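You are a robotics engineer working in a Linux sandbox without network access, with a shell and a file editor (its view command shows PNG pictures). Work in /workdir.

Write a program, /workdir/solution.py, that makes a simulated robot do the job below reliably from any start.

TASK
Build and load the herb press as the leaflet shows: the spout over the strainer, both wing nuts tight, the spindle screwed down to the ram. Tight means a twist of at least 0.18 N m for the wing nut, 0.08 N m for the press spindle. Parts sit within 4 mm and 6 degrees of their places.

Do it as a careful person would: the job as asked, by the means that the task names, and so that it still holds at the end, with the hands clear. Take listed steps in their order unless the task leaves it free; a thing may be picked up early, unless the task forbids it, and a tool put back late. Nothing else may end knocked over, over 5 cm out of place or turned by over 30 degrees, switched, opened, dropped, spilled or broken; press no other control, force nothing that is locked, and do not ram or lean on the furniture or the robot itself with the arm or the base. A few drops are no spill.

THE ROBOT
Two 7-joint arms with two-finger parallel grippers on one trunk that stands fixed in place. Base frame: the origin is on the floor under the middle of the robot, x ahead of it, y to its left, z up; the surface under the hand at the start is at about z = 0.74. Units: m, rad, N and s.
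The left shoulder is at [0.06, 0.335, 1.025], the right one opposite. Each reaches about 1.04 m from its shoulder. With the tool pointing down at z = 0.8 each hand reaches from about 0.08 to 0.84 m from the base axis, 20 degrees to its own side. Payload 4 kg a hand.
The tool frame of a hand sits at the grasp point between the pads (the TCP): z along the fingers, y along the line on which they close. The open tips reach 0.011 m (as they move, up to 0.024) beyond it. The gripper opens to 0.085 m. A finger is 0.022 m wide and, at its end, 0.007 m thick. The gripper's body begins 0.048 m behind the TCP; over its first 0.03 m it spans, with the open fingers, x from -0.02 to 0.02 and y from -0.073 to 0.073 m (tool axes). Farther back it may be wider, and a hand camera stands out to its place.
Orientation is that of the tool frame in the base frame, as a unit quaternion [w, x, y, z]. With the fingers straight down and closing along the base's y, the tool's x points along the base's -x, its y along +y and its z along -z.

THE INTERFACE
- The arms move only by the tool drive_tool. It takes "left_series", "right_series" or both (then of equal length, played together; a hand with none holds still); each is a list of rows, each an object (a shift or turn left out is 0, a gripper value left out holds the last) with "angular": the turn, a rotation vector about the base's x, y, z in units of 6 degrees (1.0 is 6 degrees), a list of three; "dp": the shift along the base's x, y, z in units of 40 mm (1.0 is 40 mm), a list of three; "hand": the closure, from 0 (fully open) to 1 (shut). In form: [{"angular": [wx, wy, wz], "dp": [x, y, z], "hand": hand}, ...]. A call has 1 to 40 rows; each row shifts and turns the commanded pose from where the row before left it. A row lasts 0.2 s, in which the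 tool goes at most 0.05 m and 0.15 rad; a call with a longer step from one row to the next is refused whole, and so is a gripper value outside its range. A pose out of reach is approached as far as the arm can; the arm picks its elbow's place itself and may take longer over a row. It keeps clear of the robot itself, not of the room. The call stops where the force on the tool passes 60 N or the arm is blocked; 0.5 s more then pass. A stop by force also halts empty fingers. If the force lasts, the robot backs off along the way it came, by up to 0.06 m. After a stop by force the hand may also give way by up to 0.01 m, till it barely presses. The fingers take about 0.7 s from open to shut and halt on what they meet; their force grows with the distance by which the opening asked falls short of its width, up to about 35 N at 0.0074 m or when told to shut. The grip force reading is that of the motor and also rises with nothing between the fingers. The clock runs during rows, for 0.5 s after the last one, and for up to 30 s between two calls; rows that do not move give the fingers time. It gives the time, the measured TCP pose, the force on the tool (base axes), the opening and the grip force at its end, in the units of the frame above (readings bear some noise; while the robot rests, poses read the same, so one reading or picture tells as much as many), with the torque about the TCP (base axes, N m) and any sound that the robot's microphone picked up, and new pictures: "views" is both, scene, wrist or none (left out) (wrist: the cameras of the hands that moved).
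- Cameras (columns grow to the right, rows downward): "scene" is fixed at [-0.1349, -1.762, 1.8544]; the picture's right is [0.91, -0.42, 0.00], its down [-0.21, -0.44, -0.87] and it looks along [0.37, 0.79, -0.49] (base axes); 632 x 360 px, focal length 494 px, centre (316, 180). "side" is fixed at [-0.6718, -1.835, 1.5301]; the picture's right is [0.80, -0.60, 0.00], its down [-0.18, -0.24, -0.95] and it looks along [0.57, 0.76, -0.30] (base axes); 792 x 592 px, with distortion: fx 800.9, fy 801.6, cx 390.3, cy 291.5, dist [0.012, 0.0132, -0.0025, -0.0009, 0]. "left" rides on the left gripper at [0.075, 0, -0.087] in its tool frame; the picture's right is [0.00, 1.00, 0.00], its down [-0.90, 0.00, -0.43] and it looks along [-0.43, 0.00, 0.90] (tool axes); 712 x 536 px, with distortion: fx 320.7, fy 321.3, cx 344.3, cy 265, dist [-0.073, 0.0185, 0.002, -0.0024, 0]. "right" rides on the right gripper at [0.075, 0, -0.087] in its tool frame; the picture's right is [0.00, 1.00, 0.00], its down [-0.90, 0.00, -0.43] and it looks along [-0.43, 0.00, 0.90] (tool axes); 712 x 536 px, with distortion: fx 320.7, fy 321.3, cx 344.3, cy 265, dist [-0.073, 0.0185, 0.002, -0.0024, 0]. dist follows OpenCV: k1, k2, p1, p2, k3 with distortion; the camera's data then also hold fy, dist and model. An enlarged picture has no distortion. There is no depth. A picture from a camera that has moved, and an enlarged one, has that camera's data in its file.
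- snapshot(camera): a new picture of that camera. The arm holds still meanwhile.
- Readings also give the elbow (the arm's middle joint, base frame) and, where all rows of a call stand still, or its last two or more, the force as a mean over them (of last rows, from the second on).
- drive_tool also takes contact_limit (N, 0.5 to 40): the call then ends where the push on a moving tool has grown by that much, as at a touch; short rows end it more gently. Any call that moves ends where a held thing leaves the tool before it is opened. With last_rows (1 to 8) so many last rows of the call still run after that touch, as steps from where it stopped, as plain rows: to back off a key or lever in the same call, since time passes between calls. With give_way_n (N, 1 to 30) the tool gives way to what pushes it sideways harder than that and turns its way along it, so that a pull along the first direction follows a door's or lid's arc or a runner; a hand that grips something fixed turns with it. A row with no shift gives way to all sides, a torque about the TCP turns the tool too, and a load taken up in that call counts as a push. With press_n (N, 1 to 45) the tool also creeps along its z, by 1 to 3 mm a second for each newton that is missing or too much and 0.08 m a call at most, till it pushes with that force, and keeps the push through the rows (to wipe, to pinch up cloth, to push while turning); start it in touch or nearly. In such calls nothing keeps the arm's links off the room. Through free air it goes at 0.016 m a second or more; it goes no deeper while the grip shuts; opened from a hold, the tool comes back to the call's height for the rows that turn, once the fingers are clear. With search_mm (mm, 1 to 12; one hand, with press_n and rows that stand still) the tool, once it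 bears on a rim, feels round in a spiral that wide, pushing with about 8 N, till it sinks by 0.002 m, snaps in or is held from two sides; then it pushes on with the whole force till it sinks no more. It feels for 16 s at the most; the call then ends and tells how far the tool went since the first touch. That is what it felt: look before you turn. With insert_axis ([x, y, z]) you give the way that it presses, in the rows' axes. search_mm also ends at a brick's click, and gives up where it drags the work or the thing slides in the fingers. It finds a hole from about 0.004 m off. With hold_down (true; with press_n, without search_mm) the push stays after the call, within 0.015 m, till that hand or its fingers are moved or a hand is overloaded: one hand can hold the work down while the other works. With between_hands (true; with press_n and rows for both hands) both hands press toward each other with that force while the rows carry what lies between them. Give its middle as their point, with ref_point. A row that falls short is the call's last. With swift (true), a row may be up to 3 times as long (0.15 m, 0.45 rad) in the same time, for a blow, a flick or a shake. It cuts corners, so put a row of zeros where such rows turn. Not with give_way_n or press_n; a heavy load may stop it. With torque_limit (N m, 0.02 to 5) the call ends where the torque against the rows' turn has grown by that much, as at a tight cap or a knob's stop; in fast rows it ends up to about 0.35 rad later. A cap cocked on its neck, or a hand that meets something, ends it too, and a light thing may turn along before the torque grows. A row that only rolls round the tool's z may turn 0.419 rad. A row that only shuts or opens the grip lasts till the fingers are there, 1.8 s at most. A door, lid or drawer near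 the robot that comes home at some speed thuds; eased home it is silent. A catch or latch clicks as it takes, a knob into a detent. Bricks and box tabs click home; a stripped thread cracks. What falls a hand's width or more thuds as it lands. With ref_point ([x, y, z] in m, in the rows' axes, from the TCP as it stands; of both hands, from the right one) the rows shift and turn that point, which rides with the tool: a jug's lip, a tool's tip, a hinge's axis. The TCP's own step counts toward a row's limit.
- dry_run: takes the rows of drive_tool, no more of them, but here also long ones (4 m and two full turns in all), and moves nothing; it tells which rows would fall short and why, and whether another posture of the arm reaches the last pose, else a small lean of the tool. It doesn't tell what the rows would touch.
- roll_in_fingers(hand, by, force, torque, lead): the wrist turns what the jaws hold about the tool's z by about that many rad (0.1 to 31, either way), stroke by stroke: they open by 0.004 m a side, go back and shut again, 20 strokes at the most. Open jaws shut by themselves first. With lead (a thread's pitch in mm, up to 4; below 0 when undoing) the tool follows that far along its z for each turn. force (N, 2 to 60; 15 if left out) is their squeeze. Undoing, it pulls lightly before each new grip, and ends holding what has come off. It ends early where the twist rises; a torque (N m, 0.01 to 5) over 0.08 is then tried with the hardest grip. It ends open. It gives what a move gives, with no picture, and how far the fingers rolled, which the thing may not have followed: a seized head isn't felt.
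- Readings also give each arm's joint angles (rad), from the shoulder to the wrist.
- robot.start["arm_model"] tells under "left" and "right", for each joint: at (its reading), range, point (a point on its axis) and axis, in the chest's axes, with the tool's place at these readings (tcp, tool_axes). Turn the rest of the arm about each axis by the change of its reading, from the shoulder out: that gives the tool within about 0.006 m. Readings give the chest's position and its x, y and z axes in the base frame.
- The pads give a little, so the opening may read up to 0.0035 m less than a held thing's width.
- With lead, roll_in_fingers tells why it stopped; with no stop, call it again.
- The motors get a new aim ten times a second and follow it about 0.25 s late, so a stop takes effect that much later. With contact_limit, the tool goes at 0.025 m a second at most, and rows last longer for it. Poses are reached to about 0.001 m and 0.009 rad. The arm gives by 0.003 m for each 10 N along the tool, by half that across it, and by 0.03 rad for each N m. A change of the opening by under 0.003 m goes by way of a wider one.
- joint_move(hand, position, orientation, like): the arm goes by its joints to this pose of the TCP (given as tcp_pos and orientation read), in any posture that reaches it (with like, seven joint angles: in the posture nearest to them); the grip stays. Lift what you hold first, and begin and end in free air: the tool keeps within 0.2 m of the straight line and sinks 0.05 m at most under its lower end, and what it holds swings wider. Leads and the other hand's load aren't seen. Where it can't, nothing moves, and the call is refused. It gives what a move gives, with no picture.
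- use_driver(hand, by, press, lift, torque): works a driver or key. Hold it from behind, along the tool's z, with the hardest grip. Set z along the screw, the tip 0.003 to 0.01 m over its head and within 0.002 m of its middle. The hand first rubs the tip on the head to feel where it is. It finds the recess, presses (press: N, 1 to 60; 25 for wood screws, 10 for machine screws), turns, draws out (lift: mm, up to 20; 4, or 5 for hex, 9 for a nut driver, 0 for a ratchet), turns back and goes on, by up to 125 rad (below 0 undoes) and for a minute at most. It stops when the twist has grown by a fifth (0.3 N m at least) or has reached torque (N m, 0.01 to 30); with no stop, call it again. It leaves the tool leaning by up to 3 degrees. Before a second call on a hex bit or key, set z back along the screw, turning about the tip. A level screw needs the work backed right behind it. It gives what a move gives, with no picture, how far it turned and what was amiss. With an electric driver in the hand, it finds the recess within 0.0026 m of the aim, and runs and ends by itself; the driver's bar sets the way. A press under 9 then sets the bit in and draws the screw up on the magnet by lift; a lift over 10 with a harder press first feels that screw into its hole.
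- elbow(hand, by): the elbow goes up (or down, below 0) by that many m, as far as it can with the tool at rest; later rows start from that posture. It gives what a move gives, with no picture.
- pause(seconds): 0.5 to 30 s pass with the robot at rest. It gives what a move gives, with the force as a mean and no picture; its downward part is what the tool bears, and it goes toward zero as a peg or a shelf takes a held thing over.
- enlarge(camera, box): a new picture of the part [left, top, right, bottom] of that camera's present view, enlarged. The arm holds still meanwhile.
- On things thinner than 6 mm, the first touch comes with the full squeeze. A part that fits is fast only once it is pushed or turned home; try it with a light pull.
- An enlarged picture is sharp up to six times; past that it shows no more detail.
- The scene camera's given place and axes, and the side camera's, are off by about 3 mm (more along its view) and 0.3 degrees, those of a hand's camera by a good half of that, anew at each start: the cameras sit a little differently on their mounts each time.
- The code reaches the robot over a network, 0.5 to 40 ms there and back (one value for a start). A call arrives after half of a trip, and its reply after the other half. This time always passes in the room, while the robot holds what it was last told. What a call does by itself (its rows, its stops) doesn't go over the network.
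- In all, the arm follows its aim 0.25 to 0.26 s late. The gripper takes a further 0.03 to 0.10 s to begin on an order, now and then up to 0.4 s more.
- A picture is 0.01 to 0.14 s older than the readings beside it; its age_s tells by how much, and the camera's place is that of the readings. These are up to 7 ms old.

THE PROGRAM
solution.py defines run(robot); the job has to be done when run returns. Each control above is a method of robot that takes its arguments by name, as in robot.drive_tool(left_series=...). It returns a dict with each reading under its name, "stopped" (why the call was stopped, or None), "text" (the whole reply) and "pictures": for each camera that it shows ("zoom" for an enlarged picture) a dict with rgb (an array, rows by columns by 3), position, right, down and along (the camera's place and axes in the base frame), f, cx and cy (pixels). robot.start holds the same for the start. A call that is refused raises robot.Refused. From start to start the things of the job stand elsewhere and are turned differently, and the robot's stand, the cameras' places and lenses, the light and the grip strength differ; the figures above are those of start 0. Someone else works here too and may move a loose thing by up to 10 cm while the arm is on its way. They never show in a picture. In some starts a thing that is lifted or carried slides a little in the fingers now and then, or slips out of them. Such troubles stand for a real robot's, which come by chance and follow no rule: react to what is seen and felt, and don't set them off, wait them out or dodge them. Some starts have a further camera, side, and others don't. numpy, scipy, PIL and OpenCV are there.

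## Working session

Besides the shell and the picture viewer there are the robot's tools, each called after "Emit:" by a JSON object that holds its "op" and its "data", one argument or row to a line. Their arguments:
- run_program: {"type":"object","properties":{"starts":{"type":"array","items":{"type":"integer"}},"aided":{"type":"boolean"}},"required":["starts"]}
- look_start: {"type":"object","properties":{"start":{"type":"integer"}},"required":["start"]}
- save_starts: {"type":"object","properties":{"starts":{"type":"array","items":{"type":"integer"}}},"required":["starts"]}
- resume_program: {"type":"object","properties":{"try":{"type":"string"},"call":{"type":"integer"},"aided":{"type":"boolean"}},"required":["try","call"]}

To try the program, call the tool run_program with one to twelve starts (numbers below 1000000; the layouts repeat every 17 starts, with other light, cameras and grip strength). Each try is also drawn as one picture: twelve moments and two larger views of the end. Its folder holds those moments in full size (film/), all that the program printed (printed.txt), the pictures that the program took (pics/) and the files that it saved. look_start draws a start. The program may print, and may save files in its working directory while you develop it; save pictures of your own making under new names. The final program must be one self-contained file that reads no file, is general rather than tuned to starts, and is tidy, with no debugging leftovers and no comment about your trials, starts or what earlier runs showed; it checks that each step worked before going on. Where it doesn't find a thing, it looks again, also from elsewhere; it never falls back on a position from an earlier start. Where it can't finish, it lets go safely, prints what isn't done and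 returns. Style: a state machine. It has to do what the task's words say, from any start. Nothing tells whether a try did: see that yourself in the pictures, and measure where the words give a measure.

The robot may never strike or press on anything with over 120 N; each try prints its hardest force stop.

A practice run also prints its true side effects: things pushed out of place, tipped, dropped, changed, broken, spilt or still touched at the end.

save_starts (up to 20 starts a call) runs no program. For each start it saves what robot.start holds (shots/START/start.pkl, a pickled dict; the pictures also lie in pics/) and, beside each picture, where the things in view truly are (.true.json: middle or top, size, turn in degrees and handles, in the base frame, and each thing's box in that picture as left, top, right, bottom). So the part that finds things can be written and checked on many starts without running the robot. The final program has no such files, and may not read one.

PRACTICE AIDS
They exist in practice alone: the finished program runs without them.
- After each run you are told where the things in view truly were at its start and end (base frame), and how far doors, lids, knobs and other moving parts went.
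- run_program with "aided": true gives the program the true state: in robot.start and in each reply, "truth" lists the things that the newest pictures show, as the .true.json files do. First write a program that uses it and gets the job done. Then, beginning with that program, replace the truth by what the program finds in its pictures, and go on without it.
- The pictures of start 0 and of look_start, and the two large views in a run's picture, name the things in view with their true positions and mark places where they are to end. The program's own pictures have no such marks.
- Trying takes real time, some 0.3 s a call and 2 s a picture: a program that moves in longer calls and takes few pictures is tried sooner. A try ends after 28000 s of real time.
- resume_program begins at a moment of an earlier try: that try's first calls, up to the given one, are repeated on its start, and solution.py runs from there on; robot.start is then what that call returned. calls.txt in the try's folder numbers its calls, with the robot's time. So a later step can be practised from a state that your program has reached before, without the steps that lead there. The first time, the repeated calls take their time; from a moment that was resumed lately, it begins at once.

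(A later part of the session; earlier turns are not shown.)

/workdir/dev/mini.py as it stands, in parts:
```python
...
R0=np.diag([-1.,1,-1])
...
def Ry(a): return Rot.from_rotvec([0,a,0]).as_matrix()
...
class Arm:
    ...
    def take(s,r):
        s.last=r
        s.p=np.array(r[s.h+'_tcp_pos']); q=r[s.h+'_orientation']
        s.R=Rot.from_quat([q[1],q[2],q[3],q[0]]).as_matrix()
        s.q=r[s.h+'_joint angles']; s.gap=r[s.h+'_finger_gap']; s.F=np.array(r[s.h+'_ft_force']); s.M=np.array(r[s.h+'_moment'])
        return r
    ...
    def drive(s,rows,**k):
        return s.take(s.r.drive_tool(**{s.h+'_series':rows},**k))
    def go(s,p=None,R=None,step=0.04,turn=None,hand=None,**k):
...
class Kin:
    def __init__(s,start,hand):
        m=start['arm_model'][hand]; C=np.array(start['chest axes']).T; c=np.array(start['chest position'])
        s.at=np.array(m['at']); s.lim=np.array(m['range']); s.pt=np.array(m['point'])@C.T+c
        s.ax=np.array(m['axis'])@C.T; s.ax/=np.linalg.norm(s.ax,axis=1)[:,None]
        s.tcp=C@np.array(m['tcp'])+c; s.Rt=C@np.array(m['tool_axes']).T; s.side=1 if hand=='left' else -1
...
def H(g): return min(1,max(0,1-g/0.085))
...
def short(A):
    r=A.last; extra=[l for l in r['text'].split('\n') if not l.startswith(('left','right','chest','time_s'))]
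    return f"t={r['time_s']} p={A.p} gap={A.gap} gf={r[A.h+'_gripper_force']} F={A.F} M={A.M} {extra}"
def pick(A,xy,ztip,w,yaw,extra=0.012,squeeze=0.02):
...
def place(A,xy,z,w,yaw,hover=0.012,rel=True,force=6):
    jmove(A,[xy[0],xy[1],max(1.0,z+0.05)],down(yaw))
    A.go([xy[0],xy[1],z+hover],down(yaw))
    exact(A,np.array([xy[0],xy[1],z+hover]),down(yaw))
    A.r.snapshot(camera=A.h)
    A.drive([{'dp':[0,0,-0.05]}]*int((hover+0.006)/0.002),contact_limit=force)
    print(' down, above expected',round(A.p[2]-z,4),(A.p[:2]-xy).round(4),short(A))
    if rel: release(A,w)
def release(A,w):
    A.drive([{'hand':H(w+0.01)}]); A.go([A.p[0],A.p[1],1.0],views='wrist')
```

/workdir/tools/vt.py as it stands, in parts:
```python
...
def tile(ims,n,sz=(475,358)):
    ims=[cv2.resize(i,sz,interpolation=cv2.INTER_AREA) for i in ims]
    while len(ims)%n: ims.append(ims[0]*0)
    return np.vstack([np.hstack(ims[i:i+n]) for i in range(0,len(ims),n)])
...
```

Emit:
{"op": "resume_program", "data": {
  "try": "007_start11",
  "call": 179,
  "aided": true
}}

```text
start 11: the program ran to its end; ended at 464 s after 7 calls; force stops 0; side effects: none; picture: runs/008_start11/film.png
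truly, at the start (base frame, m): press frame middle [0.567, -0.024, 0.833], turned -96.0 degrees; oil cup middle [0.396, 0.086, 0.755], turned 165.0 degrees; brass strainer middle [0.38, 0.165, 0.749], turned 131.0 degrees; drip pan middle [0.546, 0.386, 0.757], turned 19.0 degrees; drain disc middle [0.709, 0.158, 0.745], turned -60.0 degrees; herb bag middle [0.665, 0.371, 0.757], turned 3.0 degrees; stave basket middle [0.722, -0.177, 0.767], turned -7.0 degrees; press ram middle [0.507, -0.314, 0.766], turned 78.0 degrees; press beam middle [0.446, -0.407, 0.765], turned -18.0 degrees; brass collar middle [0.484, -0.174, 0.744], turned -60.0 degrees; brass collar middle [0.414, -0.147, 0.744], turned -39.0 degrees; wing nut middle [0.402, -0.05, 0.75], turned -32.0 degrees; wing nut middle [0.733, -0.338, 0.75], turned 120.0 degrees; press spindle middle [0.612, -0.324, 0.784], turned 77.0 degrees; cream parts tray middle [0.534, -0.324, 0.76], turned -90.0 degrees; teal parts tray middle [0.562, 0.329, 0.746], turned -90.0 degrees
truly, at the end (base frame, m): press frame middle [0.567, -0.024, 0.833], turned -96.0 degrees; oil cup middle [0.513, -0.019, 0.767], turned 70.0 degrees; brass strainer middle [0.514, -0.019, 0.783], turned 35.0 degrees; drip pan middle [0.556, 0.109, 0.76], turned -57.0 degrees; drain disc middle [0.597, -0.027, 0.809], turned -21.0 degrees; herb bag middle [0.597, -0.027, 0.827], turned 43.0 degrees; stave basket middle [0.596, -0.027, 0.831], turned 31.0 degrees; press ram middle [0.596, -0.028, 0.861], turned 117.0 degrees; press beam middle [0.595, -0.027, 0.903], turned 84.0 degrees; brass collar middle [0.587, -0.106, 0.913], turned -21.0 degrees; brass collar middle [0.604, 0.052, 0.913], turned 1.0 degrees; wing nut middle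 [0.587, -0.107, 0.935], turned 106.0 degrees; wing nut middle [0.733, -0.338, 0.75], turned 120.0 degrees; press spindle middle [0.612, -0.325, 0.784], turned 77.0 degrees; cream parts tray middle [0.534, -0.325, 0.76], turned -90.0 degrees; press leaflet middle [0.913, -0.24, 0.873], turned -77.0 degrees
t=310.4 p=[ 0.5872 -0.1063  0.952 ] gap=0.0185 gf=29.2 F=[0.7 0.8 0.8] M=[0. 0. 0.] ["stopped in row 8 (right hand): the force on the tool changed by as much as was asked; the commanded pose now lies on the row's line, as far along as the tool got"] [-0.066, 0.984, -1.22, 1.122, 0.899, 1.553, 2.882]
press t=311.5 p=[ 0.5872 -0.1063  0.9519] gap=0.0185 gf=29.3 F=[-3.1 -1.   4.3] M=[ 0.04  0.09 -0.01] []
roll t=359.2 p=[ 0.587  -0.1064  0.9496] gap=0.0288 gf=0.0 F=[-0.4 -0.4  0.3] M=[-0.01 -0.02  0.  ] ['fingers rolled: 12.008', 'strokes: 5'] 0.661 -108
[([0.587, -0.107, 0.935], -140.0, 0), ([0.733, -0.338, 0.75], 120.0, 0)]
roll t=407.6 p=[ 0.5873 -0.1061  0.9473] gap=0.0288 gf=0.0 F=[-0.1 -0.5  0. ] M=[-0.01  0.01  0.  ] ['fingers rolled: 12.008', 'strokes: 5'] -1.614 104
[([0.587, -0.107, 0.934], 73.0, 0), ([0.733, -0.338, 0.75], 120.0, 0)]
roll t=464.0 p=[ 0.5862 -0.1061  0.9457] gap=0.0283 gf=0.0 F=[-0.6 -0.6  0. ] M=[ 0.   -0.02  0.06] ['fingers rolled: 12.008', 'strokes: 5'] -1.098 137
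[([0.587, -0.107, 0.935], 106.0, 0), ([0.733, -0.338, 0.75], 120.0, 0)]
```

```bash
cd /workdir; cat > dev/t5.py <<'E'
def run(robot):
    A=Arm(robot,'right')
    def tr():
        r=robot.snapshot(camera='right')
        print('   truth',[ (t['centre'],t['yaw'],t['tilt']) for t in r['truth'] if t['name']=='wing nut'][:1])
    def turn(a,n,**k):
        return A.drive([{'angular':[0,0,a/n/math.radians(6)]}]*n,**k)
    turn(-math.pi,8,press_n=4,torque_limit=0.15); print('turn',short(A),A.q[6]); tr()
    for i in range(13):
        A.drive([{'hand':H(0.056)}])
        turn(math.pi,8)
        A.drive([{'hand':H(0.010)}]); print('grip',short(A))
        r=turn(-math.pi,8,press_n=3,torque_limit=0.15); print('turn',short(A),A.q[6])
        if i%3==0: tr()
        if r['stopped']: break
    tr()
    A.take(robot.pause(seconds=0.5)); print(short(A))
    for i in range(3):
        r=turn(-0.6,12,torque_limit=0.3); print('tight',short(A),A.q[6]); A.take(robot.pause(seconds=0.5)); print(short(A))
        if r['stopped']: break
    tr()
E
cat dev/mini.py dev/t5.py > solution.py
```

```text
(no output)
```

Emit:
{"op": "resume_program", "data": {
  "try": "007_start11",
  "call": 179,
  "aided": true
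}}

```text
start 11: the program ran to its end; ended at 384 s after 33 calls; force stops 0; side effects: press collar1 is still touched; press nut1 is still touched; picture: runs/009_start11/film.png
truly, at the start (base frame, m): press frame middle [0.567, -0.024, 0.833], turned -96.0 degrees; oil cup middle [0.396, 0.086, 0.755], turned 165.0 degrees; brass strainer middle [0.38, 0.165, 0.749], turned 131.0 degrees; drip pan middle [0.546, 0.386, 0.757], turned 19.0 degrees; drain disc middle [0.709, 0.158, 0.745], turned -60.0 degrees; herb bag middle [0.665, 0.371, 0.757], turned 3.0 degrees; stave basket middle [0.722, -0.177, 0.767], turned -7.0 degrees; press ram middle [0.507, -0.314, 0.766], turned 78.0 degrees; press beam middle [0.446, -0.407, 0.765], turned -18.0 degrees; brass collar middle [0.484, -0.174, 0.744], turned -60.0 degrees; brass collar middle [0.414, -0.147, 0.744], turned -39.0 degrees; wing nut middle [0.402, -0.05, 0.75], turned -32.0 degrees; wing nut middle [0.733, -0.338, 0.75], turned 120.0 degrees; press spindle middle [0.612, -0.324, 0.784], turned 77.0 degrees; cream parts tray middle [0.534, -0.324, 0.76], turned -90.0 degrees; teal parts tray middle [0.562, 0.329, 0.746], turned -90.0 degrees
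truly, at the end (base frame, m): press frame middle [0.567, -0.024, 0.833], turned -96.0 degrees; oil cup middle [0.513, -0.019, 0.767], turned 70.0 degrees; brass strainer middle [0.514, -0.019, 0.783], turned 35.0 degrees; drip pan middle [0.556, 0.109, 0.76], turned -57.0 degrees; drain disc middle [0.597, -0.027, 0.809], turned -21.0 degrees; herb bag middle [0.597, -0.027, 0.827], turned 43.0 degrees; stave basket middle [0.596, -0.027, 0.831], turned 31.0 degrees; press ram middle [0.596, -0.028, 0.861], turned 117.0 degrees; press beam middle [0.596, -0.027, 0.903], turned 84.0 degrees; brass collar middle [0.587, -0.106, 0.913], turned -174.0 degrees; brass collar middle [0.604, 0.052, 0.913], turned 1.0 degrees; wing nut middle [0.587, -0.107, 0.931], turned 44.0 degrees; wing nut middle [0.733, -0.338, 0.75], turned 120.0 degrees; press spindle middle [0.612, -0.325, 0.784], turned 77.0 degrees; cream parts tray middle [0.534, -0.325, 0.76], turned -90.0 degrees; press leaflet middle [0.913, -0.24, 0.873], turned -77.0 degrees
turn t=315.6 p=[ 0.5865 -0.1067  0.9511] gap=0.0185 gf=29.3 F=[-3.5 -2.7  3.9] M=[0.06 0.18 0.01] [] 0.056
   truth [([0.587, -0.107, 0.935], -141.0, 0)]
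grip t=321.7 p=[ 0.587  -0.1067  0.949 ] gap=0.0183 gf=22.8 F=[-0.6  2.3  0.8] M=[-0.04 -0.01  0.01] []
turn t=326.9 p=[ 0.5869 -0.1064  0.9482] gap=0.0183 gf=23.0 F=[-2.5  0.1  2.5] M=[-0.03  0.08  0.01] [] -0.087
   truth [([0.587, -0.107, 0.934], 39.0, 0)]
grip t=332.7 p=[ 0.5869 -0.1064  0.9472] gap=0.0183 gf=21.7 F=[0.3 0.3 0.1] M=[ 0.   -0.01  0.01] []
turn t=337.9 p=[ 0.5865 -0.1068  0.9463] gap=0.0183 gf=21.7 F=[-2.7 -0.5  3.4] M=[-0.01  0.02  0.04] [] -0.084
grip t=343.8 p=[ 0.587  -0.1061  0.9451] gap=0.0183 gf=25.1 F=[-1.8  0.4  1.3] M=[ 0.04 -0.02  0.03] []
turn t=349.1 p=[ 0.5868 -0.107   0.9442] gap=0.0183 gf=25.4 F=[-3.2  0.3  3.4] M=[0.02 0.05 0.01] [] -0.082
grip t=355.3 p=[ 0.5872 -0.1061  0.9436] gap=0.0184 gf=24.4 F=[-1.9  2.2 -0.2] M=[0.05 0.   0.02] []
turn t=360.5 p=[ 0.5865 -0.1067  0.9425] gap=0.0184 gf=23.4 F=[-4.8  0.3  2.4] M=[0.02 0.1  0.02] [] -0.08
   truth [([0.587, -0.107, 0.932], -141.0, 0)]
grip t=366.9 p=[ 0.5878 -0.1056  0.9418] gap=0.0185 gf=21.6 F=[-2.6  2.3  2.3] M=[0.03 0.04 0.04] []
turn t=370.8 p=[ 0.5878 -0.1071  0.942 ] gap=0.0185 gf=21.4 F=[ 0.   2.6 -0.1] M=[-0.03  0.   -0.04] ['stopped in row 4 (right hand): the torque grew by the amount asked; the commanded pose is now the measured one'] 1.58
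   truth [([0.587, -0.107, 0.932], 146.0, 0)]
t=371.8 p=[ 0.5878 -0.1071  0.942 ] gap=0.0185 gf=21.5 F=[0.6 1.5 0.3] M=[ 0.    0.   -0.07] []
tight t=375.5 p=[ 0.5873 -0.1075  0.9419] gap=0.0185 gf=22.1 F=[-3.1  0.3  0.7] M=[ 0.01 -0.06  0.09] [] 1.028
t=376.5 p=[ 0.5873 -0.1075  0.9419] gap=0.0185 gf=21.2 F=[-2.7 -1.  -0.2] M=[ 0.03 -0.02  0.07] []
tight t=379.4 p=[ 0.5868 -0.1076  0.9419] gap=0.0185 gf=21.6 F=[-3.7 -2.  -0.1] M=[ 0.01 -0.01  0.11] [] 0.469
t=380.4 p=[ 0.5868 -0.1076  0.9419] gap=0.0185 gf=21.5 F=[-3.7 -2.1  0.4] M=[ 0.01 -0.03  0.09] []
tight t=383.3 p=[ 0.5859 -0.1073  0.942 ] gap=0.0185 gf=21.9 F=[-3.6 -0.1  0.7] M=[0.02 0.22 0.1 ] [] -0.075
t=384.3 p=[ 0.5859 -0.1073  0.942 ] gap=0.0185 gf=21.4 F=[-4.2 -0.3  0.7] M=[0.06 0.2  0.1 ] []
   truth [([0.587, -0.107, 0.931], 44.0, 0)]
```

```bash
cd /workdir; d=$(ls -d runs/* | tail -1); sed 's/; the commanded pose now.*"\]//' $d/printed.txt | cut -c1-220 | head -12
```

```text
turn t=315.6 p=[ 0.5865 -0.1067  0.9511] gap=0.0185 gf=29.3 F=[-3.5 -2.7  3.9] M=[0.06 0.18 0.01] [] 0.056
   truth [([0.587, -0.107, 0.935], -141.0, 0)]
grip t=321.7 p=[ 0.587  -0.1067  0.949 ] gap=0.0183 gf=22.8 F=[-0.6  2.3  0.8] M=[-0.04 -0.01  0.01] []
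turn t=326.9 p=[ 0.5869 -0.1064  0.9482] gap=0.0183 gf=23.0 F=[-2.5  0.1  2.5] M=[-0.03  0.08  0.01] [] -0.087
   truth [([0.587, -0.107, 0.934], 39.0, 0)]
grip t=332.7 p=[ 0.5869 -0.1064  0.9472] gap=0.0183 gf=21.7 F=[0.3 0.3 0.1] M=[ 0.   -0.01  0.01] []
turn t=337.9 p=[ 0.5865 -0.1068  0.9463] gap=0.0183 gf=21.7 F=[-2.7 -0.5  3.4] M=[-0.01  0.02  0.04] [] -0.084
grip t=343.8 p=[ 0.587  -0.1061  0.9451] gap=0.0183 gf=25.1 F=[-1.8  0.4  1.3] M=[ 0.04 -0.02  0.03] []
turn t=349.1 p=[ 0.5868 -0.107   0.9442] gap=0.0183 gf=25.4 F=[-3.2  0.3  3.4] M=[0.02 0.05 0.01] [] -0.082
grip t=355.3 p=[ 0.5872 -0.1061  0.9436] gap=0.0184 gf=24.4 F=[-1.9  2.2 -0.2] M=[0.05 0.   0.02] []
turn t=360.5 p=[ 0.5865 -0.1067  0.9425] gap=0.0184 gf=23.4 F=[-4.8  0.3  2.4] M=[0.02 0.1  0.02] [] -0.08
   truth [([0.587, -0.107, 0.932], -141.0, 0)]
```

```bash
cd /workdir; cat > dev/t5.py <<'E'
import time
def run(robot):
    A=Arm(robot,'right'); t0=time.time()
    def tr(n='wing nut'):
        r=robot.snapshot(camera='right')
        print('   truth',[ (t['centre'],t['yaw'],t['tilt']) for t in r['truth'] if t['name']==n][:1],round(time.time()-t0))
    def rows(a,n,dz=0): return [{'angular':[0,0,a/n/math.radians(6)],'dp':[0,0,dz/n/0.04]}]*n
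    def turn(a,n,dz=0,**k): return A.drive(rows(a,n,dz),**k)
    try: robot.dry_run(right_series=rows(-math.pi,8,-0.00075)); print('dry ok')
    except robot.Refused as e: print(e)
    turn(-math.pi,8,press_n=3,torque_limit=0.15); print('turn',short(A),A.q[6]); tr()
    z=A.p[2]; xy=A.p[:2].copy()
    for i in range(13):
        A.drive([{'hand':H(0.054)}]+[{'dp':list((np.r_[xy,z]-A.p)/0.04)}]+rows(math.pi,8)+[{'hand':H(0.008)}]); print('grip',short(A),round(time.time()-t0))
        try: r=turn(-math.pi,8,-0.00075,torque_limit=0.15)
        except robot.Refused as e: print(e); r=turn(-math.pi,8,torque_limit=0.15)
        z-=0.00075; print('turn',short(A),A.q[6],round(time.time()-t0))
        if r['stopped']: break
    tr()
    for i in range(6):
        r=turn(-0.1,2); A.drive([{}]*2); print('tight',short(A),A.q[6])
        if abs(A.M[2])>0.45: break
    tr()
    release(A,0.04)
    t=[t for t in robot.snapshot(camera='scene')['truth'] if t['name']=='press spindle'][0]
    z=pick(A,t['centre'][:2],0.745+0.063,0.051,0)
    place(A,np.array([0.5955,-0.027]),0.912+z-0.745,0.051,0,hover=0.01,rel=False); tr('press spindle')
    for i in range(8):
        r=turn(-5.2,13,press_n=3,torque_limit=0.1); print('turn',short(A),A.q[6]); tr('press spindle')
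        if r['stopped']: break
        z=A.p[2]
        A.drive([{'hand':H(0.062)}]); A.go([0.5955,-0.027,z]); A.drive(rows(5.2,13)+[{'hand':H(0.04)}])
    for i in range(8):
        r=turn(-0.1,2); A.drive([{}]*2); print('tight',short(A),A.q[6])
        if abs(A.M[2])>0.3: break
    tr('press spindle')
    release(A,0.055)
E
cat dev/mini.py dev/t5.py > solution.py
```

```text
(no output)
```

Emit:
{"op": "resume_program", "data": {
  "try": "007_start11",
  "call": 179,
  "aided": true
}}

```text
start 11: the program ran to its end; ended at 559 s after 101 calls; force stops 0; side effects: none; picture: runs/010_start11/film.png
truly, at the start (base frame, m): press frame middle [0.567, -0.024, 0.833], turned -96.0 degrees; oil cup middle [0.396, 0.086, 0.755], turned 165.0 degrees; brass strainer middle [0.38, 0.165, 0.749], turned 131.0 degrees; drip pan middle [0.546, 0.386, 0.757], turned 19.0 degrees; drain disc middle [0.709, 0.158, 0.745], turned -60.0 degrees; herb bag middle [0.665, 0.371, 0.757], turned 3.0 degrees; stave basket middle [0.722, -0.177, 0.767], turned -7.0 degrees; press ram middle [0.507, -0.314, 0.766], turned 78.0 degrees; press beam middle [0.446, -0.407, 0.765], turned -18.0 degrees; brass collar middle [0.484, -0.174, 0.744], turned -60.0 degrees; brass collar middle [0.414, -0.147, 0.744], turned -39.0 degrees; wing nut middle [0.402, -0.05, 0.75], turned -32.0 degrees; wing nut middle [0.733, -0.338, 0.75], turned 120.0 degrees; press spindle middle [0.612, -0.324, 0.784], turned 77.0 degrees; cream parts tray middle [0.534, -0.324, 0.76], turned -90.0 degrees; teal parts tray middle [0.562, 0.329, 0.746], turned -90.0 degrees
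truly, at the end (base frame, m): press frame middle [0.566, -0.027, 0.833], turned -97.0 degrees; oil cup middle [0.512, -0.021, 0.767], turned 69.0 degrees; brass strainer middle [0.513, -0.021, 0.783], turned 34.0 degrees; drip pan middle [0.557, 0.109, 0.76], turned -57.0 degrees; drain disc middle [0.596, -0.03, 0.809], turned -22.0 degrees; herb bag middle [0.596, -0.03, 0.827], turned 42.0 degrees; stave basket middle [0.595, -0.031, 0.831], turned 30.0 degrees; press ram middle [0.595, -0.031, 0.861], turned 116.0 degrees; press beam middle [0.594, -0.03, 0.903], turned 83.0 degrees; brass collar middle [0.584, -0.11, 0.913], turned -22.0 degrees; brass collar middle [0.604, 0.049, 0.913], turned 0.0 degrees; wing nut middle [0.584, -0.11, 0.929], turned -106.0 degrees; wing nut middle [0.733, -0.338, 0.75], turned 120.0 degrees; press spindle middle [0.594, -0.03, 0.926], turned 142.0 degrees; cream parts tray middle [0.534, -0.325, 0.76], turned -90.0 degrees; teal parts tray middle [0.562, 0.329, 0.746], turned -90.0 degrees
 -0.14  0.12] [] 0.714
tight t=407.1 p=[ 0.592  -0.0906  0.9451] gap=0.01 gf=5.8 F=[ 7.9  4.2 -0.4] M=[ 0.03 -0.17  0.14] [] 0.621
   truth [([0.584, -0.11, 0.929], -105.0, 0)] 219
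 grip t=421.2 p=[ 0.6123 -0.325   0.8293] gap=0.0511 gf=30.2 F=[ 0.   0.5 -0.4] M=[0.05 0.04 0.  ] []
 lifted t=425.1 p=[ 0.6127 -0.3252  1.001 ] gap=0.0511 gf=29.5 F=[-0.4  0.4 -0.8] M=[0.03 0.   0.01] []
 down, above expected 0.0009 [0.0005 0.0006] t=431.7 p=[ 0.596  -0.0264  0.9972] gap=0.0511 gf=29.3 F=[-0.2 -0.5  1.6] M=[-0.01 -0.01 -0.02] ["stopped in row 8 (right hand): the force on the tool changed by as much as was asked; the commanded pose now lies on the row's line, as far along as the tool got"]
   truth [([0.596, -0.026, 0.952], 77.0, 0)] 245
turn t=440.1 p=[ 0.5957 -0.0262  0.9902] gap=0.0508 gf=29.8 F=[-1.6 -2.7  1.9] M=[-0.22  0.1   0.02] [] -2.632
   truth [([0.596, -0.026, 0.951], 141.0, 0)] 269
turn t=456.6 p=[ 0.5956 -0.0279  0.9864] gap=0.0511 gf=29.3 F=[-1.  -0.5  3.2] M=[ 0.    0.02 -0.04] [] -2.581
   truth [([0.595, -0.03, 0.947], -154.0, 0)] 299
turn t=472.9 p=[ 0.5948 -0.0285  0.9829] gap=0.0519 gf=29.8 F=[-0.5 -3.4  2.6] M=[0.   0.03 0.  ] [] -2.538
   truth [([0.595, -0.03, 0.943], -91.0, 0)] 327
turn t=489.4 p=[ 0.595  -0.0282  0.9797] gap=0.0521 gf=30.2 F=[-1.4 -2.4  2.1] M=[ 0.04  0.02 -0.01] [] -2.51
   truth [([0.594, -0.03, 0.938], -29.0, 0)] 357
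turn t=505.6 p=[ 0.5952 -0.0288  0.9756] gap=0.0517 gf=29.8 F=[-2.6 -3.4  2.6] M=[0.01 0.09 0.01] [] -2.536
   truth [([0.595, -0.03, 0.934], 33.0, 0)] 387
turn t=522.2 p=[ 0.5957 -0.0279  0.972 ] gap=0.0511 gf=29.1 F=[-3.3 -3.1  2.3] M=[-0.23  0.08  0.07] [] -2.505
   truth [([0.595, -0.03, 0.93], 97.0, 0)] 420
turn t=539.0 p=[ 0.5955 -0.0275  0.9688] gap=0.052 gf=30.1 F=[-3.5 -6.6  3.3] M=[-0.19  0.13 -0.01] [] -2.539
   truth [([0.594, -0.029, 0.927], -160.0, 0)] 453
turn t=552.0 p=[ 0.5935 -0.0309  0.9673] gap=0.052 gf=29.9 F=[ 0.3 -0.6  0.2] M=[ 0.03  0.   -0.05] ['stopped in row 7 (right hand): the torque grew by the amount asked; the commanded pose is now the measured one'] 0.049
   truth [([0.595, -0.029, 0.926], 153.0, 1)] 478
tight t=553.8 p=[ 0.5936 -0.0307  0.9673] gap=0.052 gf=29.4 F=[-1.3 -3.5  0.5] M=[0.   0.02 0.16] [] -0.038
tight t=555.6 p=[ 0.5934 -0.0306  0.9672] gap=0.052 gf=29.5 F=[-1.6 -3.6  0.5] M=[0.04 0.03 0.28] [] -0.122
tight t=557.5 p=[ 0.5937 -0.03    0.9672] gap=0.052 gf=29.8 F=[1.8 0.  0.5] M=[-0.05 -0.1   0.64] [] -0.201
   truth [([0.594, -0.03, 0.926], 142.0, 0)] 493
```

```bash
cd /workdir; d=$(ls -d runs/* | tail -1); sed 's/; the commanded pose.*"\]//' $d/printed.txt | cut -c1-200 | head -38
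```

```text
dry ok
turn t=315.6 p=[ 0.5866 -0.1067  0.9511] gap=0.0185 gf=29.3 F=[-3.7 -3.   2.7] M=[0.06 0.06 0.02] [] 0.051
   truth [([0.587, -0.107, 0.935], -141.0, 0)] 22
grip t=321.3 p=[ 0.5876 -0.1061  0.9505] gap=0.0185 gf=28.8 F=[ 0.7 -0.1  1.7] M=[-0.01 -0.01  0.02] [] 31
turn t=324.1 p=[ 0.5861 -0.1071  0.9498] gap=0.0185 gf=28.7 F=[-8.1 -3.5  2.6] M=[0.06 0.24 0.04] [] 0.667 43
grip t=329.5 p=[ 0.5884 -0.1052  0.9492] gap=0.0185 gf=26.1 F=[ 0.3  2.5 -0.5] M=[ 0.03  0.06 -0.03] [] 55
turn t=332.3 p=[ 0.5854 -0.1077  0.9484] gap=0.0185 gf=25.9 F=[-10.   -5.2  -0.4] M=[-0.1   0.23  0.03] [] 0.668 68
grip t=337.9 p=[ 0.5888 -0.1049  0.9502] gap=0.0185 gf=25.6 F=[-2.  -1.2  1.3] M=[0.04 0.06 0.03] [] 77
turn t=340.9 p=[ 0.5859 -0.108   0.9495] gap=0.0185 gf=26.1 F=[-11.5  -6.4   1.8] M=[-0.13  0.27  0.04] [] 0.668 87
grip t=346.4 p=[ 0.5907 -0.1041  0.9478] gap=0.0185 gf=29.5 F=[ 1.5 -1.8  0.4] M=[0. 0. 0.] [] 97
turn t=349.1 p=[ 0.5867 -0.1095  0.9472] gap=0.0185 gf=30.0 F=[ -8.8 -10.1  -0.2] M=[-0.22  0.18  0.  ] [] 0.668 110
grip t=354.1 p=[ 0.5926 -0.1042  0.9498] gap=0.0467 gf=29.4 F=[ 2.6 -4.6  1.7] M=[-0.08 -0.09  0.03] [] 119
turn t=357.0 p=[ 0.5912 -0.1054  0.9492] gap=0.0182 gf=27.6 F=[ 2.3 -5.2  2.3] M=[0.04 0.   0.05] [] 0.668 125
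grip t=362.0 p=[ 0.5889 -0.1072  0.9461] gap=0.0182 gf=29.6 F=[ 5.6 -6.   0.8] M=[-0.05 -0.11  0.  ] [] 130
turn t=364.8 p=[ 0.5884 -0.1075  0.9452] gap=0.0182 gf=29.6 F=[ 4.5 -5.9  0.6] M=[ 0.02 -0.01  0.03] [] 0.679 137
grip t=369.8 p=[ 0.5888 -0.107   0.947 ] gap=0.0187 gf=29.4 F=[ 7.7 -6.5  1.8] M=[-0.05 -0.11  0.02] [] 142
turn t=372.6 p=[ 0.5885 -0.1073  0.9464] gap=0.0187 gf=29.4 F=[ 7.  -7.   0.6] M=[ 0.03 -0.03 -0.03] [] 0.672 148
grip t=377.6 p=[ 0.5877 -0.1077  0.9459] gap=0.0187 gf=28.9 F=[ 9.8 -8.2  2.7] M=[-0.04 -0.12  0.05] [] 154
turn t=380.4 p=[ 0.5876 -0.1072  0.945 ] gap=0.0182 gf=29.3 F=[ 9.6 -7.6 -0.7] M=[-0.02 -0.14  0.05] [] 0.674 162
grip t=385.6 p=[ 0.5869 -0.108   0.9455] gap=0.0182 gf=26.4 F=[10.1 -8.4  0.7] M=[-0.15 -0.17 -0.03] [] 168
turn t=388.4 p=[ 0.5863 -0.108   0.9445] gap=0.0182 gf=26.6 F=[ 9.6 -8.5  0.1] M=[-0.03 -0.15  0.02] [] 0.681 177
grip t=393.0 p=[ 0.5873 -0.1071  0.9456] gap=0.047 gf=29.7 F=[ 5.9 -9.7  3.7] M=[-0.01 -0.02  0.05] [] 184
turn t=395.6 p=[ 0.5864 -0.0952  0.9445] gap=0.0166 gf=20.8 F=[-2.4  0.7  0.4] M=[-0.02  0.05 -0.04] ['stopped in row 8 (right hand): the torque grew by the amount asked; the commanded pose is now the
   truth [([0.584, -0.11, 0.929], -111.0, 0)] 192
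tight t=397.9 p=[ 0.5881 -0.0914  0.9447] gap=0.0075 gf=0.6 F=[-0.1  0.8  1. ] M=[ 0.02 -0.03  0.05] [] 1.075
tight t=399.7 p=[ 0.5884 -0.091   0.9448] gap=0.008 gf=1.4 F=[3.  1.3 0. ] M=[ 0.03 -0.04  0.04] [] 0.984
tight t=401.5 p=[ 0.5889 -0.0903  0.9453] gap=0.0085 gf=2.2 F=[ 4.2  3.6 -0.9] M=[ 0.07 -0.08  0.06] [] 0.895
tight t=403.5 p=[ 0.5895 -0.0899  0.945 ] gap=0.0086 gf=3.4 F=[ 3.4  3.4 -1. ] M=[ 0.05 -0.06  0.07] [] 0.799
tight t=405.3 p=[ 0.5906 -0.0904  0.9451] gap=0.0098 gf=4.0 F=[4.8 3.  0.5] M=[ 0.06 -0.14  0.12] [] 0.714
tight t=407.1 p=[ 0.592  -0.0906  0.9451] gap=0.01 gf=5.8 F=[ 7.9  4.2 -0.4] M=[ 0.03 -0.17  0.14] [] 0.621
   truth [([0.584, -0.11, 0.929], -105.0, 0)] 219
 grip t=421.2 p=[ 0.6123 -0.325   0.8293] gap=0.0511 gf=30.2 F=[ 0.   0.5 -0.4] M=[0.05 0.04 0.  ] []
 lifted t=425.1 p=[ 0.6127 -0.3252  1.001 ] gap=0.0511 gf=29.5 F=[-0.4  0.4 -0.8] M=[0.03 0.   0.01] []
 down, above expected 0.0009 [0.0005 0.0006] t=431.7 p=[ 0.596  -0.0264  0.9972] gap=0.0511 gf=29.3 F=[-0.2 -0.5  1.6] M=[-0.01 -0.01 -0.02] ["stopped in row 8 (right hand): the force on the tool chan
   truth [([0.596, -0.026, 0.952], 77.0, 0)] 245
turn t=440.1 p=[ 0.5957 -0.0262  0.9902] gap=0.0508 gf=29.8 F=[-1.6 -2.7  1.9] M=[-0.22  0.1   0.02] [] -2.632
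   truth [([0.596, -0.026, 0.951], 141.0, 0)] 269
turn t=456.6 p=[ 0.5956 -0.0279  0.9864] gap=0.0511 gf=29.3 F=[-1.  -0.5  3.2] M=[ 0.    0.02 -0.04] [] -2.581
```

```bash
mkdir -p /workdir/src; cd /workdir; cat > src/10_geom.py <<'E'
import math
from dataclasses import dataclass, field

import cv2
import numpy as np
from scipy.spatial.transform import Rotation

MM = 0.001
DEG = math.pi / 180
EX, EY, EZ = np.eye(3)
TABLE = 0.74


# ---------------------------------------------------------------- geometry

def unit(v):
    v = np.asarray(v, float)
    return v / np.maximum(np.linalg.norm(v, axis=-1, keepdims=True), 1e-12)


def rot(vector):
    return Rotation.from_rotvec(vector).as_matrix()


def rotvec(matrix):
    return Rotation.from_matrix(matrix).as_rotvec()


def wrap(angle):
    return (angle + math.pi) % (2 * math.pi) - math.pi


def angle_between(a, b):
    return math.acos(np.clip(unit(a) @ unit(b), -1, 1))


def swing(a, b):
    """The shortest rotation that takes direction a to direction b."""
    axis = np.cross(a, b)
    if np.linalg.norm(axis) < 1e-9:
        axis = np.cross(a, EX if abs(a[0]) < 0.9 else EY)
    return rot(unit(axis) * angle_between(a, b))


class Pose:
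    """A place p and a rotation matrix R."""

    def __init__(self, p=(0, 0, 0), R=None):
        self.p = np.array(p, float)
        self.R = np.eye(3) if R is None else np.array(R, float)

    def __matmul__(self, other):
        return Pose(self.p + self.R @ other.p, self.R @ other.R)

    def __call__(self, points):
        return np.asarray(points) @ self.R.T + self.p

    def local(self, points):
        return (np.asarray(points) - self.p) @ self.R

    def inverse(self):
        return Pose(-self.p @ self.R, self.R.T)

    def shifted(self, shift):
        return Pose(self.p + shift, self.R)

    def turned(self, vector, about=None):
        about = self.p if about is None else about
        turn = rot(vector)
        return Pose(about + turn @ (self.p - about), turn @ self.R)

    @property
    def axis(self):
        return self.R[:, 2]

    @property
    def yaw(self):
        """The heading of the y axis, counted from the base's y."""
        return math.atan2(-self.R[0, 1], self.R[1, 1])


def flat(p, yaw=0.0):
    return Pose(p, rot(EZ * yaw))
E
cat > src/20_shapes.py <<'E'


# ---------------------------------------------------------------- shapes

class Shape:
    """Solids, sharp edges and coloured patches of a thing. They are given in mm and kept in m."""

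    def __init__(self, step=2.0):
        self.step = step
        self.tubes, self.boxes, self.sides = [], [], []
        self.edge_points, self.edge_tangents = np.zeros((0, 3)), np.zeros((0, 3))
        self.patch_points, self.patch_colours = np.zeros((0, 3)), []

    def tube(self, outer, inner, z0, z1, x=0, y=0):
        self.tubes.append(np.array([outer, inner, z0, z1, x, y]) * MM)
        return self

    def box(self, x0, x1, y0, y1, z0, z1):
        self.boxes.append(np.array([[x0, y0, z0], [x1, y1, z1]]) * MM)
        return self

    def edges(self, points, tangents):
        self.edge_points = np.vstack([self.edge_points, points * MM])
        self.edge_tangents = np.vstack([self.edge_tangents, unit(tangents)])
        return self

    def around(self, r, start=0, end=360):
        count = max(6, int(max(24, 2 * math.pi * r / self.step) * (end - start) / 360))
        a = (start + (np.arange(count) + 0.5) / count * (end - start)) * DEG
        return np.c_[np.cos(a), np.sin(a), 0 * a]

    def along(self, p, q):
        p, q = np.array(p, float), np.array(q, float)
        count = max(3, int(np.linalg.norm(q - p) / self.step))
        return p + (np.arange(count)[:, None] + 0.5) / count * (q - p)

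    def circle(self, r, z, x=0, y=0, start=0, end=360):
        u = self.around(r, start, end)
        return self.edges(r * u + [x, y, z], np.cross(EZ, u))

    def line(self, *corners):
        for p, q in zip(corners, corners[1:]):
            points = self.along(p, q)
            self.edges(points, np.tile(np.subtract(q, p), (len(points), 1)))
        return self

    def side(self, r, z0, z1, x=0, y=0):
        """A cylinder's wall, whose outline depends on where it is seen from."""
        self.sides.append((r * MM, self.along([x, y, z0], [x, y, z1]) * MM))
        return self

    def patch(self, colour, points):
        self.patch_points = np.vstack([self.patch_points, points * MM])
        self.patch_colours += [colour] * len(points)
        return self

    def ring(self, colour, r, z, x=0, y=0):
        return self.patch(colour, r * self.around(r / 2) + [x, y, z])

    def stripe(self, colour, p, q):
        return self.patch(colour, self.along(p, q)[::2])

    def distance(self, points):
        """Signed distance of points, in the shape's own frame, from its solids."""
        x, y, z = np.moveaxis(points, -1, 0)
        best = np.full(x.shape, np.inf)
        for outer, inner, z0, z1, cx, cy in self.tubes:
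            r = np.hypot(x - cx, y - cy)
            a = np.maximum(r - outer, inner - r) if inner else r - outer
            b = np.maximum(z0 - z, z - z1)
            best = np.minimum(best, np.where((a > 0) & (b > 0), np.hypot(a, b), np.maximum(a, b)))
        for low, high in self.boxes:
            a, b, c = (np.maximum(low[i] - v, v - high[i]) for i, v in enumerate((x, y, z)))
            outside = np.sqrt(np.maximum(a, 0) ** 2 + np.maximum(b, 0) ** 2 + np.maximum(c, 0) ** 2)
            best = np.minimum(best, np.where(outside > 0, outside, np.maximum(a, np.maximum(b, c))))
        return best

    def outline(self, eye):
        """Points and tangents of all the edges, as seen from a point in the shape's frame."""
        points, tangents = [self.edge_points], [self.edge_tangents]
        for r, middles in self.sides:
            to_eye = (eye - middles[0]) * [1, 1, 0]
            cos = r / max(np.linalg.norm(to_eye), 1e-9)
            if cos < 0.6:
                u = unit(to_eye)
                for sign in (1, -1):
                    points.append(middles + r * (cos * u + sign * math.sqrt(1 - cos ** 2) * np.cross(EZ, u)))
                    tangents.append(np.tile(EZ, (len(middles), 1)))
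        return np.vstack(points), np.vstack(tangents)

    def skin(self, step):
        """Points all over the solids' surfaces."""
        def span(a, b):
            return np.linspace(a, b, max(2, math.ceil((b - a) / step) + 1))
        points = []
        for outer, inner, z0, z1, x, y in self.tubes:
            for r in span(inner, outer):
                a = span(0, 2 * math.pi * max(r, 2 * step))[:-1] / max(r, 2 * step)
                for z in span(z0, z1) if r == outer else (z0, z1):
                    points.append(np.c_[x + r * np.cos(a), y + r * np.sin(a), z + 0 * a])
        for low, high in self.boxes:
            grid = np.stack(np.meshgrid(*map(span, low, high)), -1).reshape(-1, 3)
            points.append(grid[((grid == low) | (grid == high)).any(1)])
        return np.vstack(points)


def fingertip(gap):
    """How far the fingertips reach beyond the TCP at this opening: the fingers swing on links."""
    return math.sqrt(0.05715 ** 2 - (gap / 2 - 0.0058) ** 2) - 0.0328


def gripper_shape(gap):
    tip, half = fingertip(gap) / MM, gap / 2 / MM
    s = Shape().box(-20, 20, -28, 28, -100, -46).tube(40, 0, -300, -97)
    s.box(-54, -27, -19, 19, -121, -77).box(62, 100, -16, 16, -118, -80).box(30, 82, -46, 46, -162, -138)
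    for sign in (1, -1):
        for x, y0, y1, z0, z1 in (
                (11, half, half + 7, tip - 38, tip),
                (11, half + 7, half + 13.5, tip - 38, tip - 5.5),
                (16, half + 1, half + 22, tip - 52, tip - 35),
                (12, half + 18, half + 33, tip - 58, tip - 42),
                (19, half / 2 + 2, half / 2 + 24, tip - 70, tip - 50),
                (8, 40, 63 + half * 0.28, -95, tip - 58 - (42.5 - half) * 0.25)):
            s.box(-x, x, *sorted((sign * y0, sign * y1)), z0, z1)
    return s
E
cat > src/40_view.py <<'E'


# ---------------------------------------------------------------- pictures

def hidden(points, eye, solids):
    """Which of the points are behind one of the solids, (shape, pose) each, as seen from eye."""
    lengths = np.geomspace(1.5 * MM, 0.3, 44)
    ways = unit(eye - points)
    out = np.zeros(len(points), bool)
    for shape, pose in solids:
        to_middle = pose(shape.middle) - points
        ahead = np.maximum((to_middle * ways).sum(1), 0)
        near = np.linalg.norm(to_middle - ahead[:, None] * ways, axis=1) < shape.radius + 5 * MM
        near &= ~out
        if near.any():
            rays = points[near, None] + lengths[:, None] * ways[near, None]
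            inside = shape.distance(pose.local(rays)) < np.minimum(0.03 * lengths, 2 * MM) - 0.5 * MM
            out[near] = (inside & (lengths < np.linalg.norm(eye - points[near], axis=1)[:, None] - 0.03)).any(1)
    return out


class View:
    """An enlarged picture from a hand's camera."""

    def __init__(self, picture, arm):
        self.arm, self.gap = arm, arm.gap
        self.rgb = picture["rgb"]
        self.f, self.centre = picture["f"], np.array([picture["cx"], picture["cy"]])
        axes = np.array([picture["right"], picture["down"], picture["along"]]).T
        self.nominal = Pose(picture["position"], Rotation.from_matrix(axes).as_matrix())
        self.tool = self.nominal @ arm.mount.inverse()
        self.tone = np.log(self.rgb.astype(np.float32) + 12)
        self.cache = {}

    @property
    def camera(self):
        return self.nominal @ self.arm.mount_error

    def project(self, points):
        local = self.camera.local(points)
        return self.f * local[..., :2] / np.maximum(local[..., 2:], 1e-3) + self.centre - 0.5

    def inside(self, pixels):
        return ((pixels > 2) & (pixels < np.array(self.rgb.shape[1::-1]) - 3)).all(-1)

    def scale(self, point):
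        """Pixels per metre at this point."""
        return self.f / max(self.camera.local(point)[2], 0.02)

    def sees(self, points, solids):
        shown = self.inside(self.project(points))
        if shown.any():
            own = (gripper_shape(self.gap), self.tool)
            shown[shown] = ~hidden(points[shown], self.camera.p, [own, *solids])
        return shown

    def edges(self, shape, pose, others=()):
        """The visible edge points of a shape, and the direction across each in which it is measured."""
        points, tangents = shape.outline(pose.local(self.camera.p))
        points, tangents = pose(points), tangents @ pose.R.T
        across = np.cross(unit(points - self.camera.p), tangents)
        keep = (np.linalg.norm(across, axis=1) > 0.3) & self.sees(points, [(shape, pose), *others])
        return points[keep], unit(across[keep])

    @staticmethod
    def lookup(image, pixels):
        pixels = pixels.astype(np.float32)
        rows = pixels.reshape(-1, pixels.shape[-2], 2)
        parts = [cv2.remap(image, rows[i:i + 30000], None, cv2.INTER_LINEAR, borderMode=cv2.BORDER_REPLICATE)
                 for i in range(0, len(rows), 30000)]
        return np.concatenate(parts).reshape(pixels.shape[:-1] + image.shape[2:])

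    def smooth(self, sigma):
        sigma = round(2 ** (round(2 * math.log2(max(sigma, 0.7))) / 2), 2)
        if sigma not in self.cache:
            self.cache[sigma] = cv2.GaussianBlur(self.tone, (0, 0), sigma)
        return sigma, self.cache[sigma]

    def find_edges(self, points, across, reach):
        """The offset of the best edge within reach of each point, and that edge's contrast."""
        scale = self.scale(points.mean(0))
        sigma, image = self.smooth(reach * scale / 8)
        reach = max(reach, 2.5 / scale)
        offsets = np.linspace(-1.2, 1.2, 33) * reach
        step = offsets[1] - offsets[0]
        profile = self.lookup(image, self.project(points[:, None] + offsets[:, None] * across[:, None]))
        slope = np.linalg.norm(profile[:, 2:] - profile[:, :-2], axis=2) / (2 * step * scale) * 2.5 * sigma
        middle = slope[:, 1:-1]
        peaks = (middle >= slope[:, :-2]) & (middle > slope[:, 2:])
        merit = np.where(peaks, middle * np.exp(-(offsets[2:-2] / reach) ** 2), 0)
        rows, best = np.arange(len(points)), merit.argmax(1)
        a, b, c = (slope[rows, best + i] for i in range(3))
        shift = np.clip(0.5 * (c - a) / np.maximum(2 * b - a - c, 1e-6), -0.5, 0.5)
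        return offsets[2:-2][best] + shift * step, np.where(merit[rows, best] > 0, b, 0)

    def edge_equations(self, shape, pose, others, reach):
        """Points, directions, offsets and weights that tie a shape's edges to this picture."""
        points, across = self.edges(shape, pose, others)
        if len(points) < 8:
            return None
        offsets, contrast = self.find_edges(points, across, reach)
        noise = math.hypot(0.25 * MM, 0.7 / self.scale(pose.p))
        spread = max(0.35 * reach, 0.7 * noise)
        weights = contrast ** 2 / (contrast ** 2 + 0.12 ** 2) / (1 + (offsets / spread) ** 2) ** 2
        return points, across, offsets, weights / (noise ** 2 * math.sqrt(len(points)))


def refine(shape, pose, views, others, spread, reaches=(2, 1.3, 0.8, 0.6, 0.5, 0.5), prior=None):
    """Fit a shape's pose to the edges in the views. spread: how far x, y, z and the three turns may be off prior."""
    prior = prior or pose
    stiffness = np.diag(1 / np.square(spread))
    for reach in reaches:
        drift = np.r_[prior.p - pose.p, rotvec(prior.R @ pose.R.T)]
        normal, pull = stiffness.copy(), stiffness @ drift
        for view in views:
            found = view.edge_equations(shape, pose, others, reach * MM)
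            if found:
                points, across, offsets, weights = found
                rows = np.c_[across, np.cross(points - pose.p, across)]
                normal += rows.T @ (rows * weights[:, None])
                pull += rows.T @ (offsets * weights)
        step = np.linalg.solve(normal, pull)
        pose = pose.turned(step[3:]).shifted(step[:3])
    return pose
E
python3 - <<'E'
import re
s=open('/workdir/src/20_shapes.py').read()
s=s.replace('''    def skin(self, step):''','''    @cached_property
    def bounds(self):
        corners = [[[x - r, y - r, z0], [x + r, y + r, z1]] for r, _, z0, z1, x, y in self.tubes]
        corners = np.vstack(corners + self.boxes)
        return np.array([corners.min(0), corners.max(0)])

    @cached_property
    def middle(self):
        return self.bounds.mean(0)

    @cached_property
    def radius(self):
        return np.linalg.norm(self.bounds[1] - self.middle)

    def skin(self, step):''')
open('/workdir/src/20_shapes.py','w').write(s)
s=open('/workdir/src/10_geom.py').read()
s=s.replace("from dataclasses import dataclass, field\n","from dataclasses import dataclass, field\nfrom functools import cached_property, lru_cache\n")
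open('/workdir/src/10_geom.py','w').write(s)
E
cat > dev/survey_run.py <<'E'
def run(robot):
    import time; t0=time.time()
    L,Rr=Arm(robot,'left'),Arm(robot,'right')
    out=[]
    def both(pl,pr,R):
        rows={}; n=1
        for A,p in ((L,pl),(Rr,pr)):
            n=max(n,math.ceil(np.linalg.norm(p-A.p)/0.045),2)
        for A,p in ((L,pl),(Rr,pr)):
            w=Rot.from_matrix(R@A.R.T).as_rotvec()
            rows[A.h+'_series']=[{'dp':list((p-A.p)/n/0.04),'angular':list(w/n/math.radians(6))}]*n+[{},{}]
        r=robot.drive_tool(**rows); L.take(r); Rr.take(r)
        print(r['stopped'],(L.p-pl).round(3),(Rr.p-pr).round(3),L.q,Rr.q)
    for x,t,yl,yr in ((0.40,0,0.14,-0.44),(0.40,0,0.44,-0.14),(0.62,10,0.44,-0.14),(0.62,10,0.14,-0.44)):
        both(np.array([x,yl,1.09]),np.array([x,yr,1.09]),Ry(-math.radians(t))@R0)
        for A in (L,Rr):
            z=robot.enlarge(camera=A.h,box=[110,0,602,370])['pictures']['zoom']
            out.append((A.h,z,A.p.copy(),A.R.copy(),A.gap))
    pickle.dump(out,open('views.pkl','wb'))
    print('real',time.time()-t0)
E
cat dev/mini.py dev/survey_run.py > solution.py
```

```text
(no output)
```

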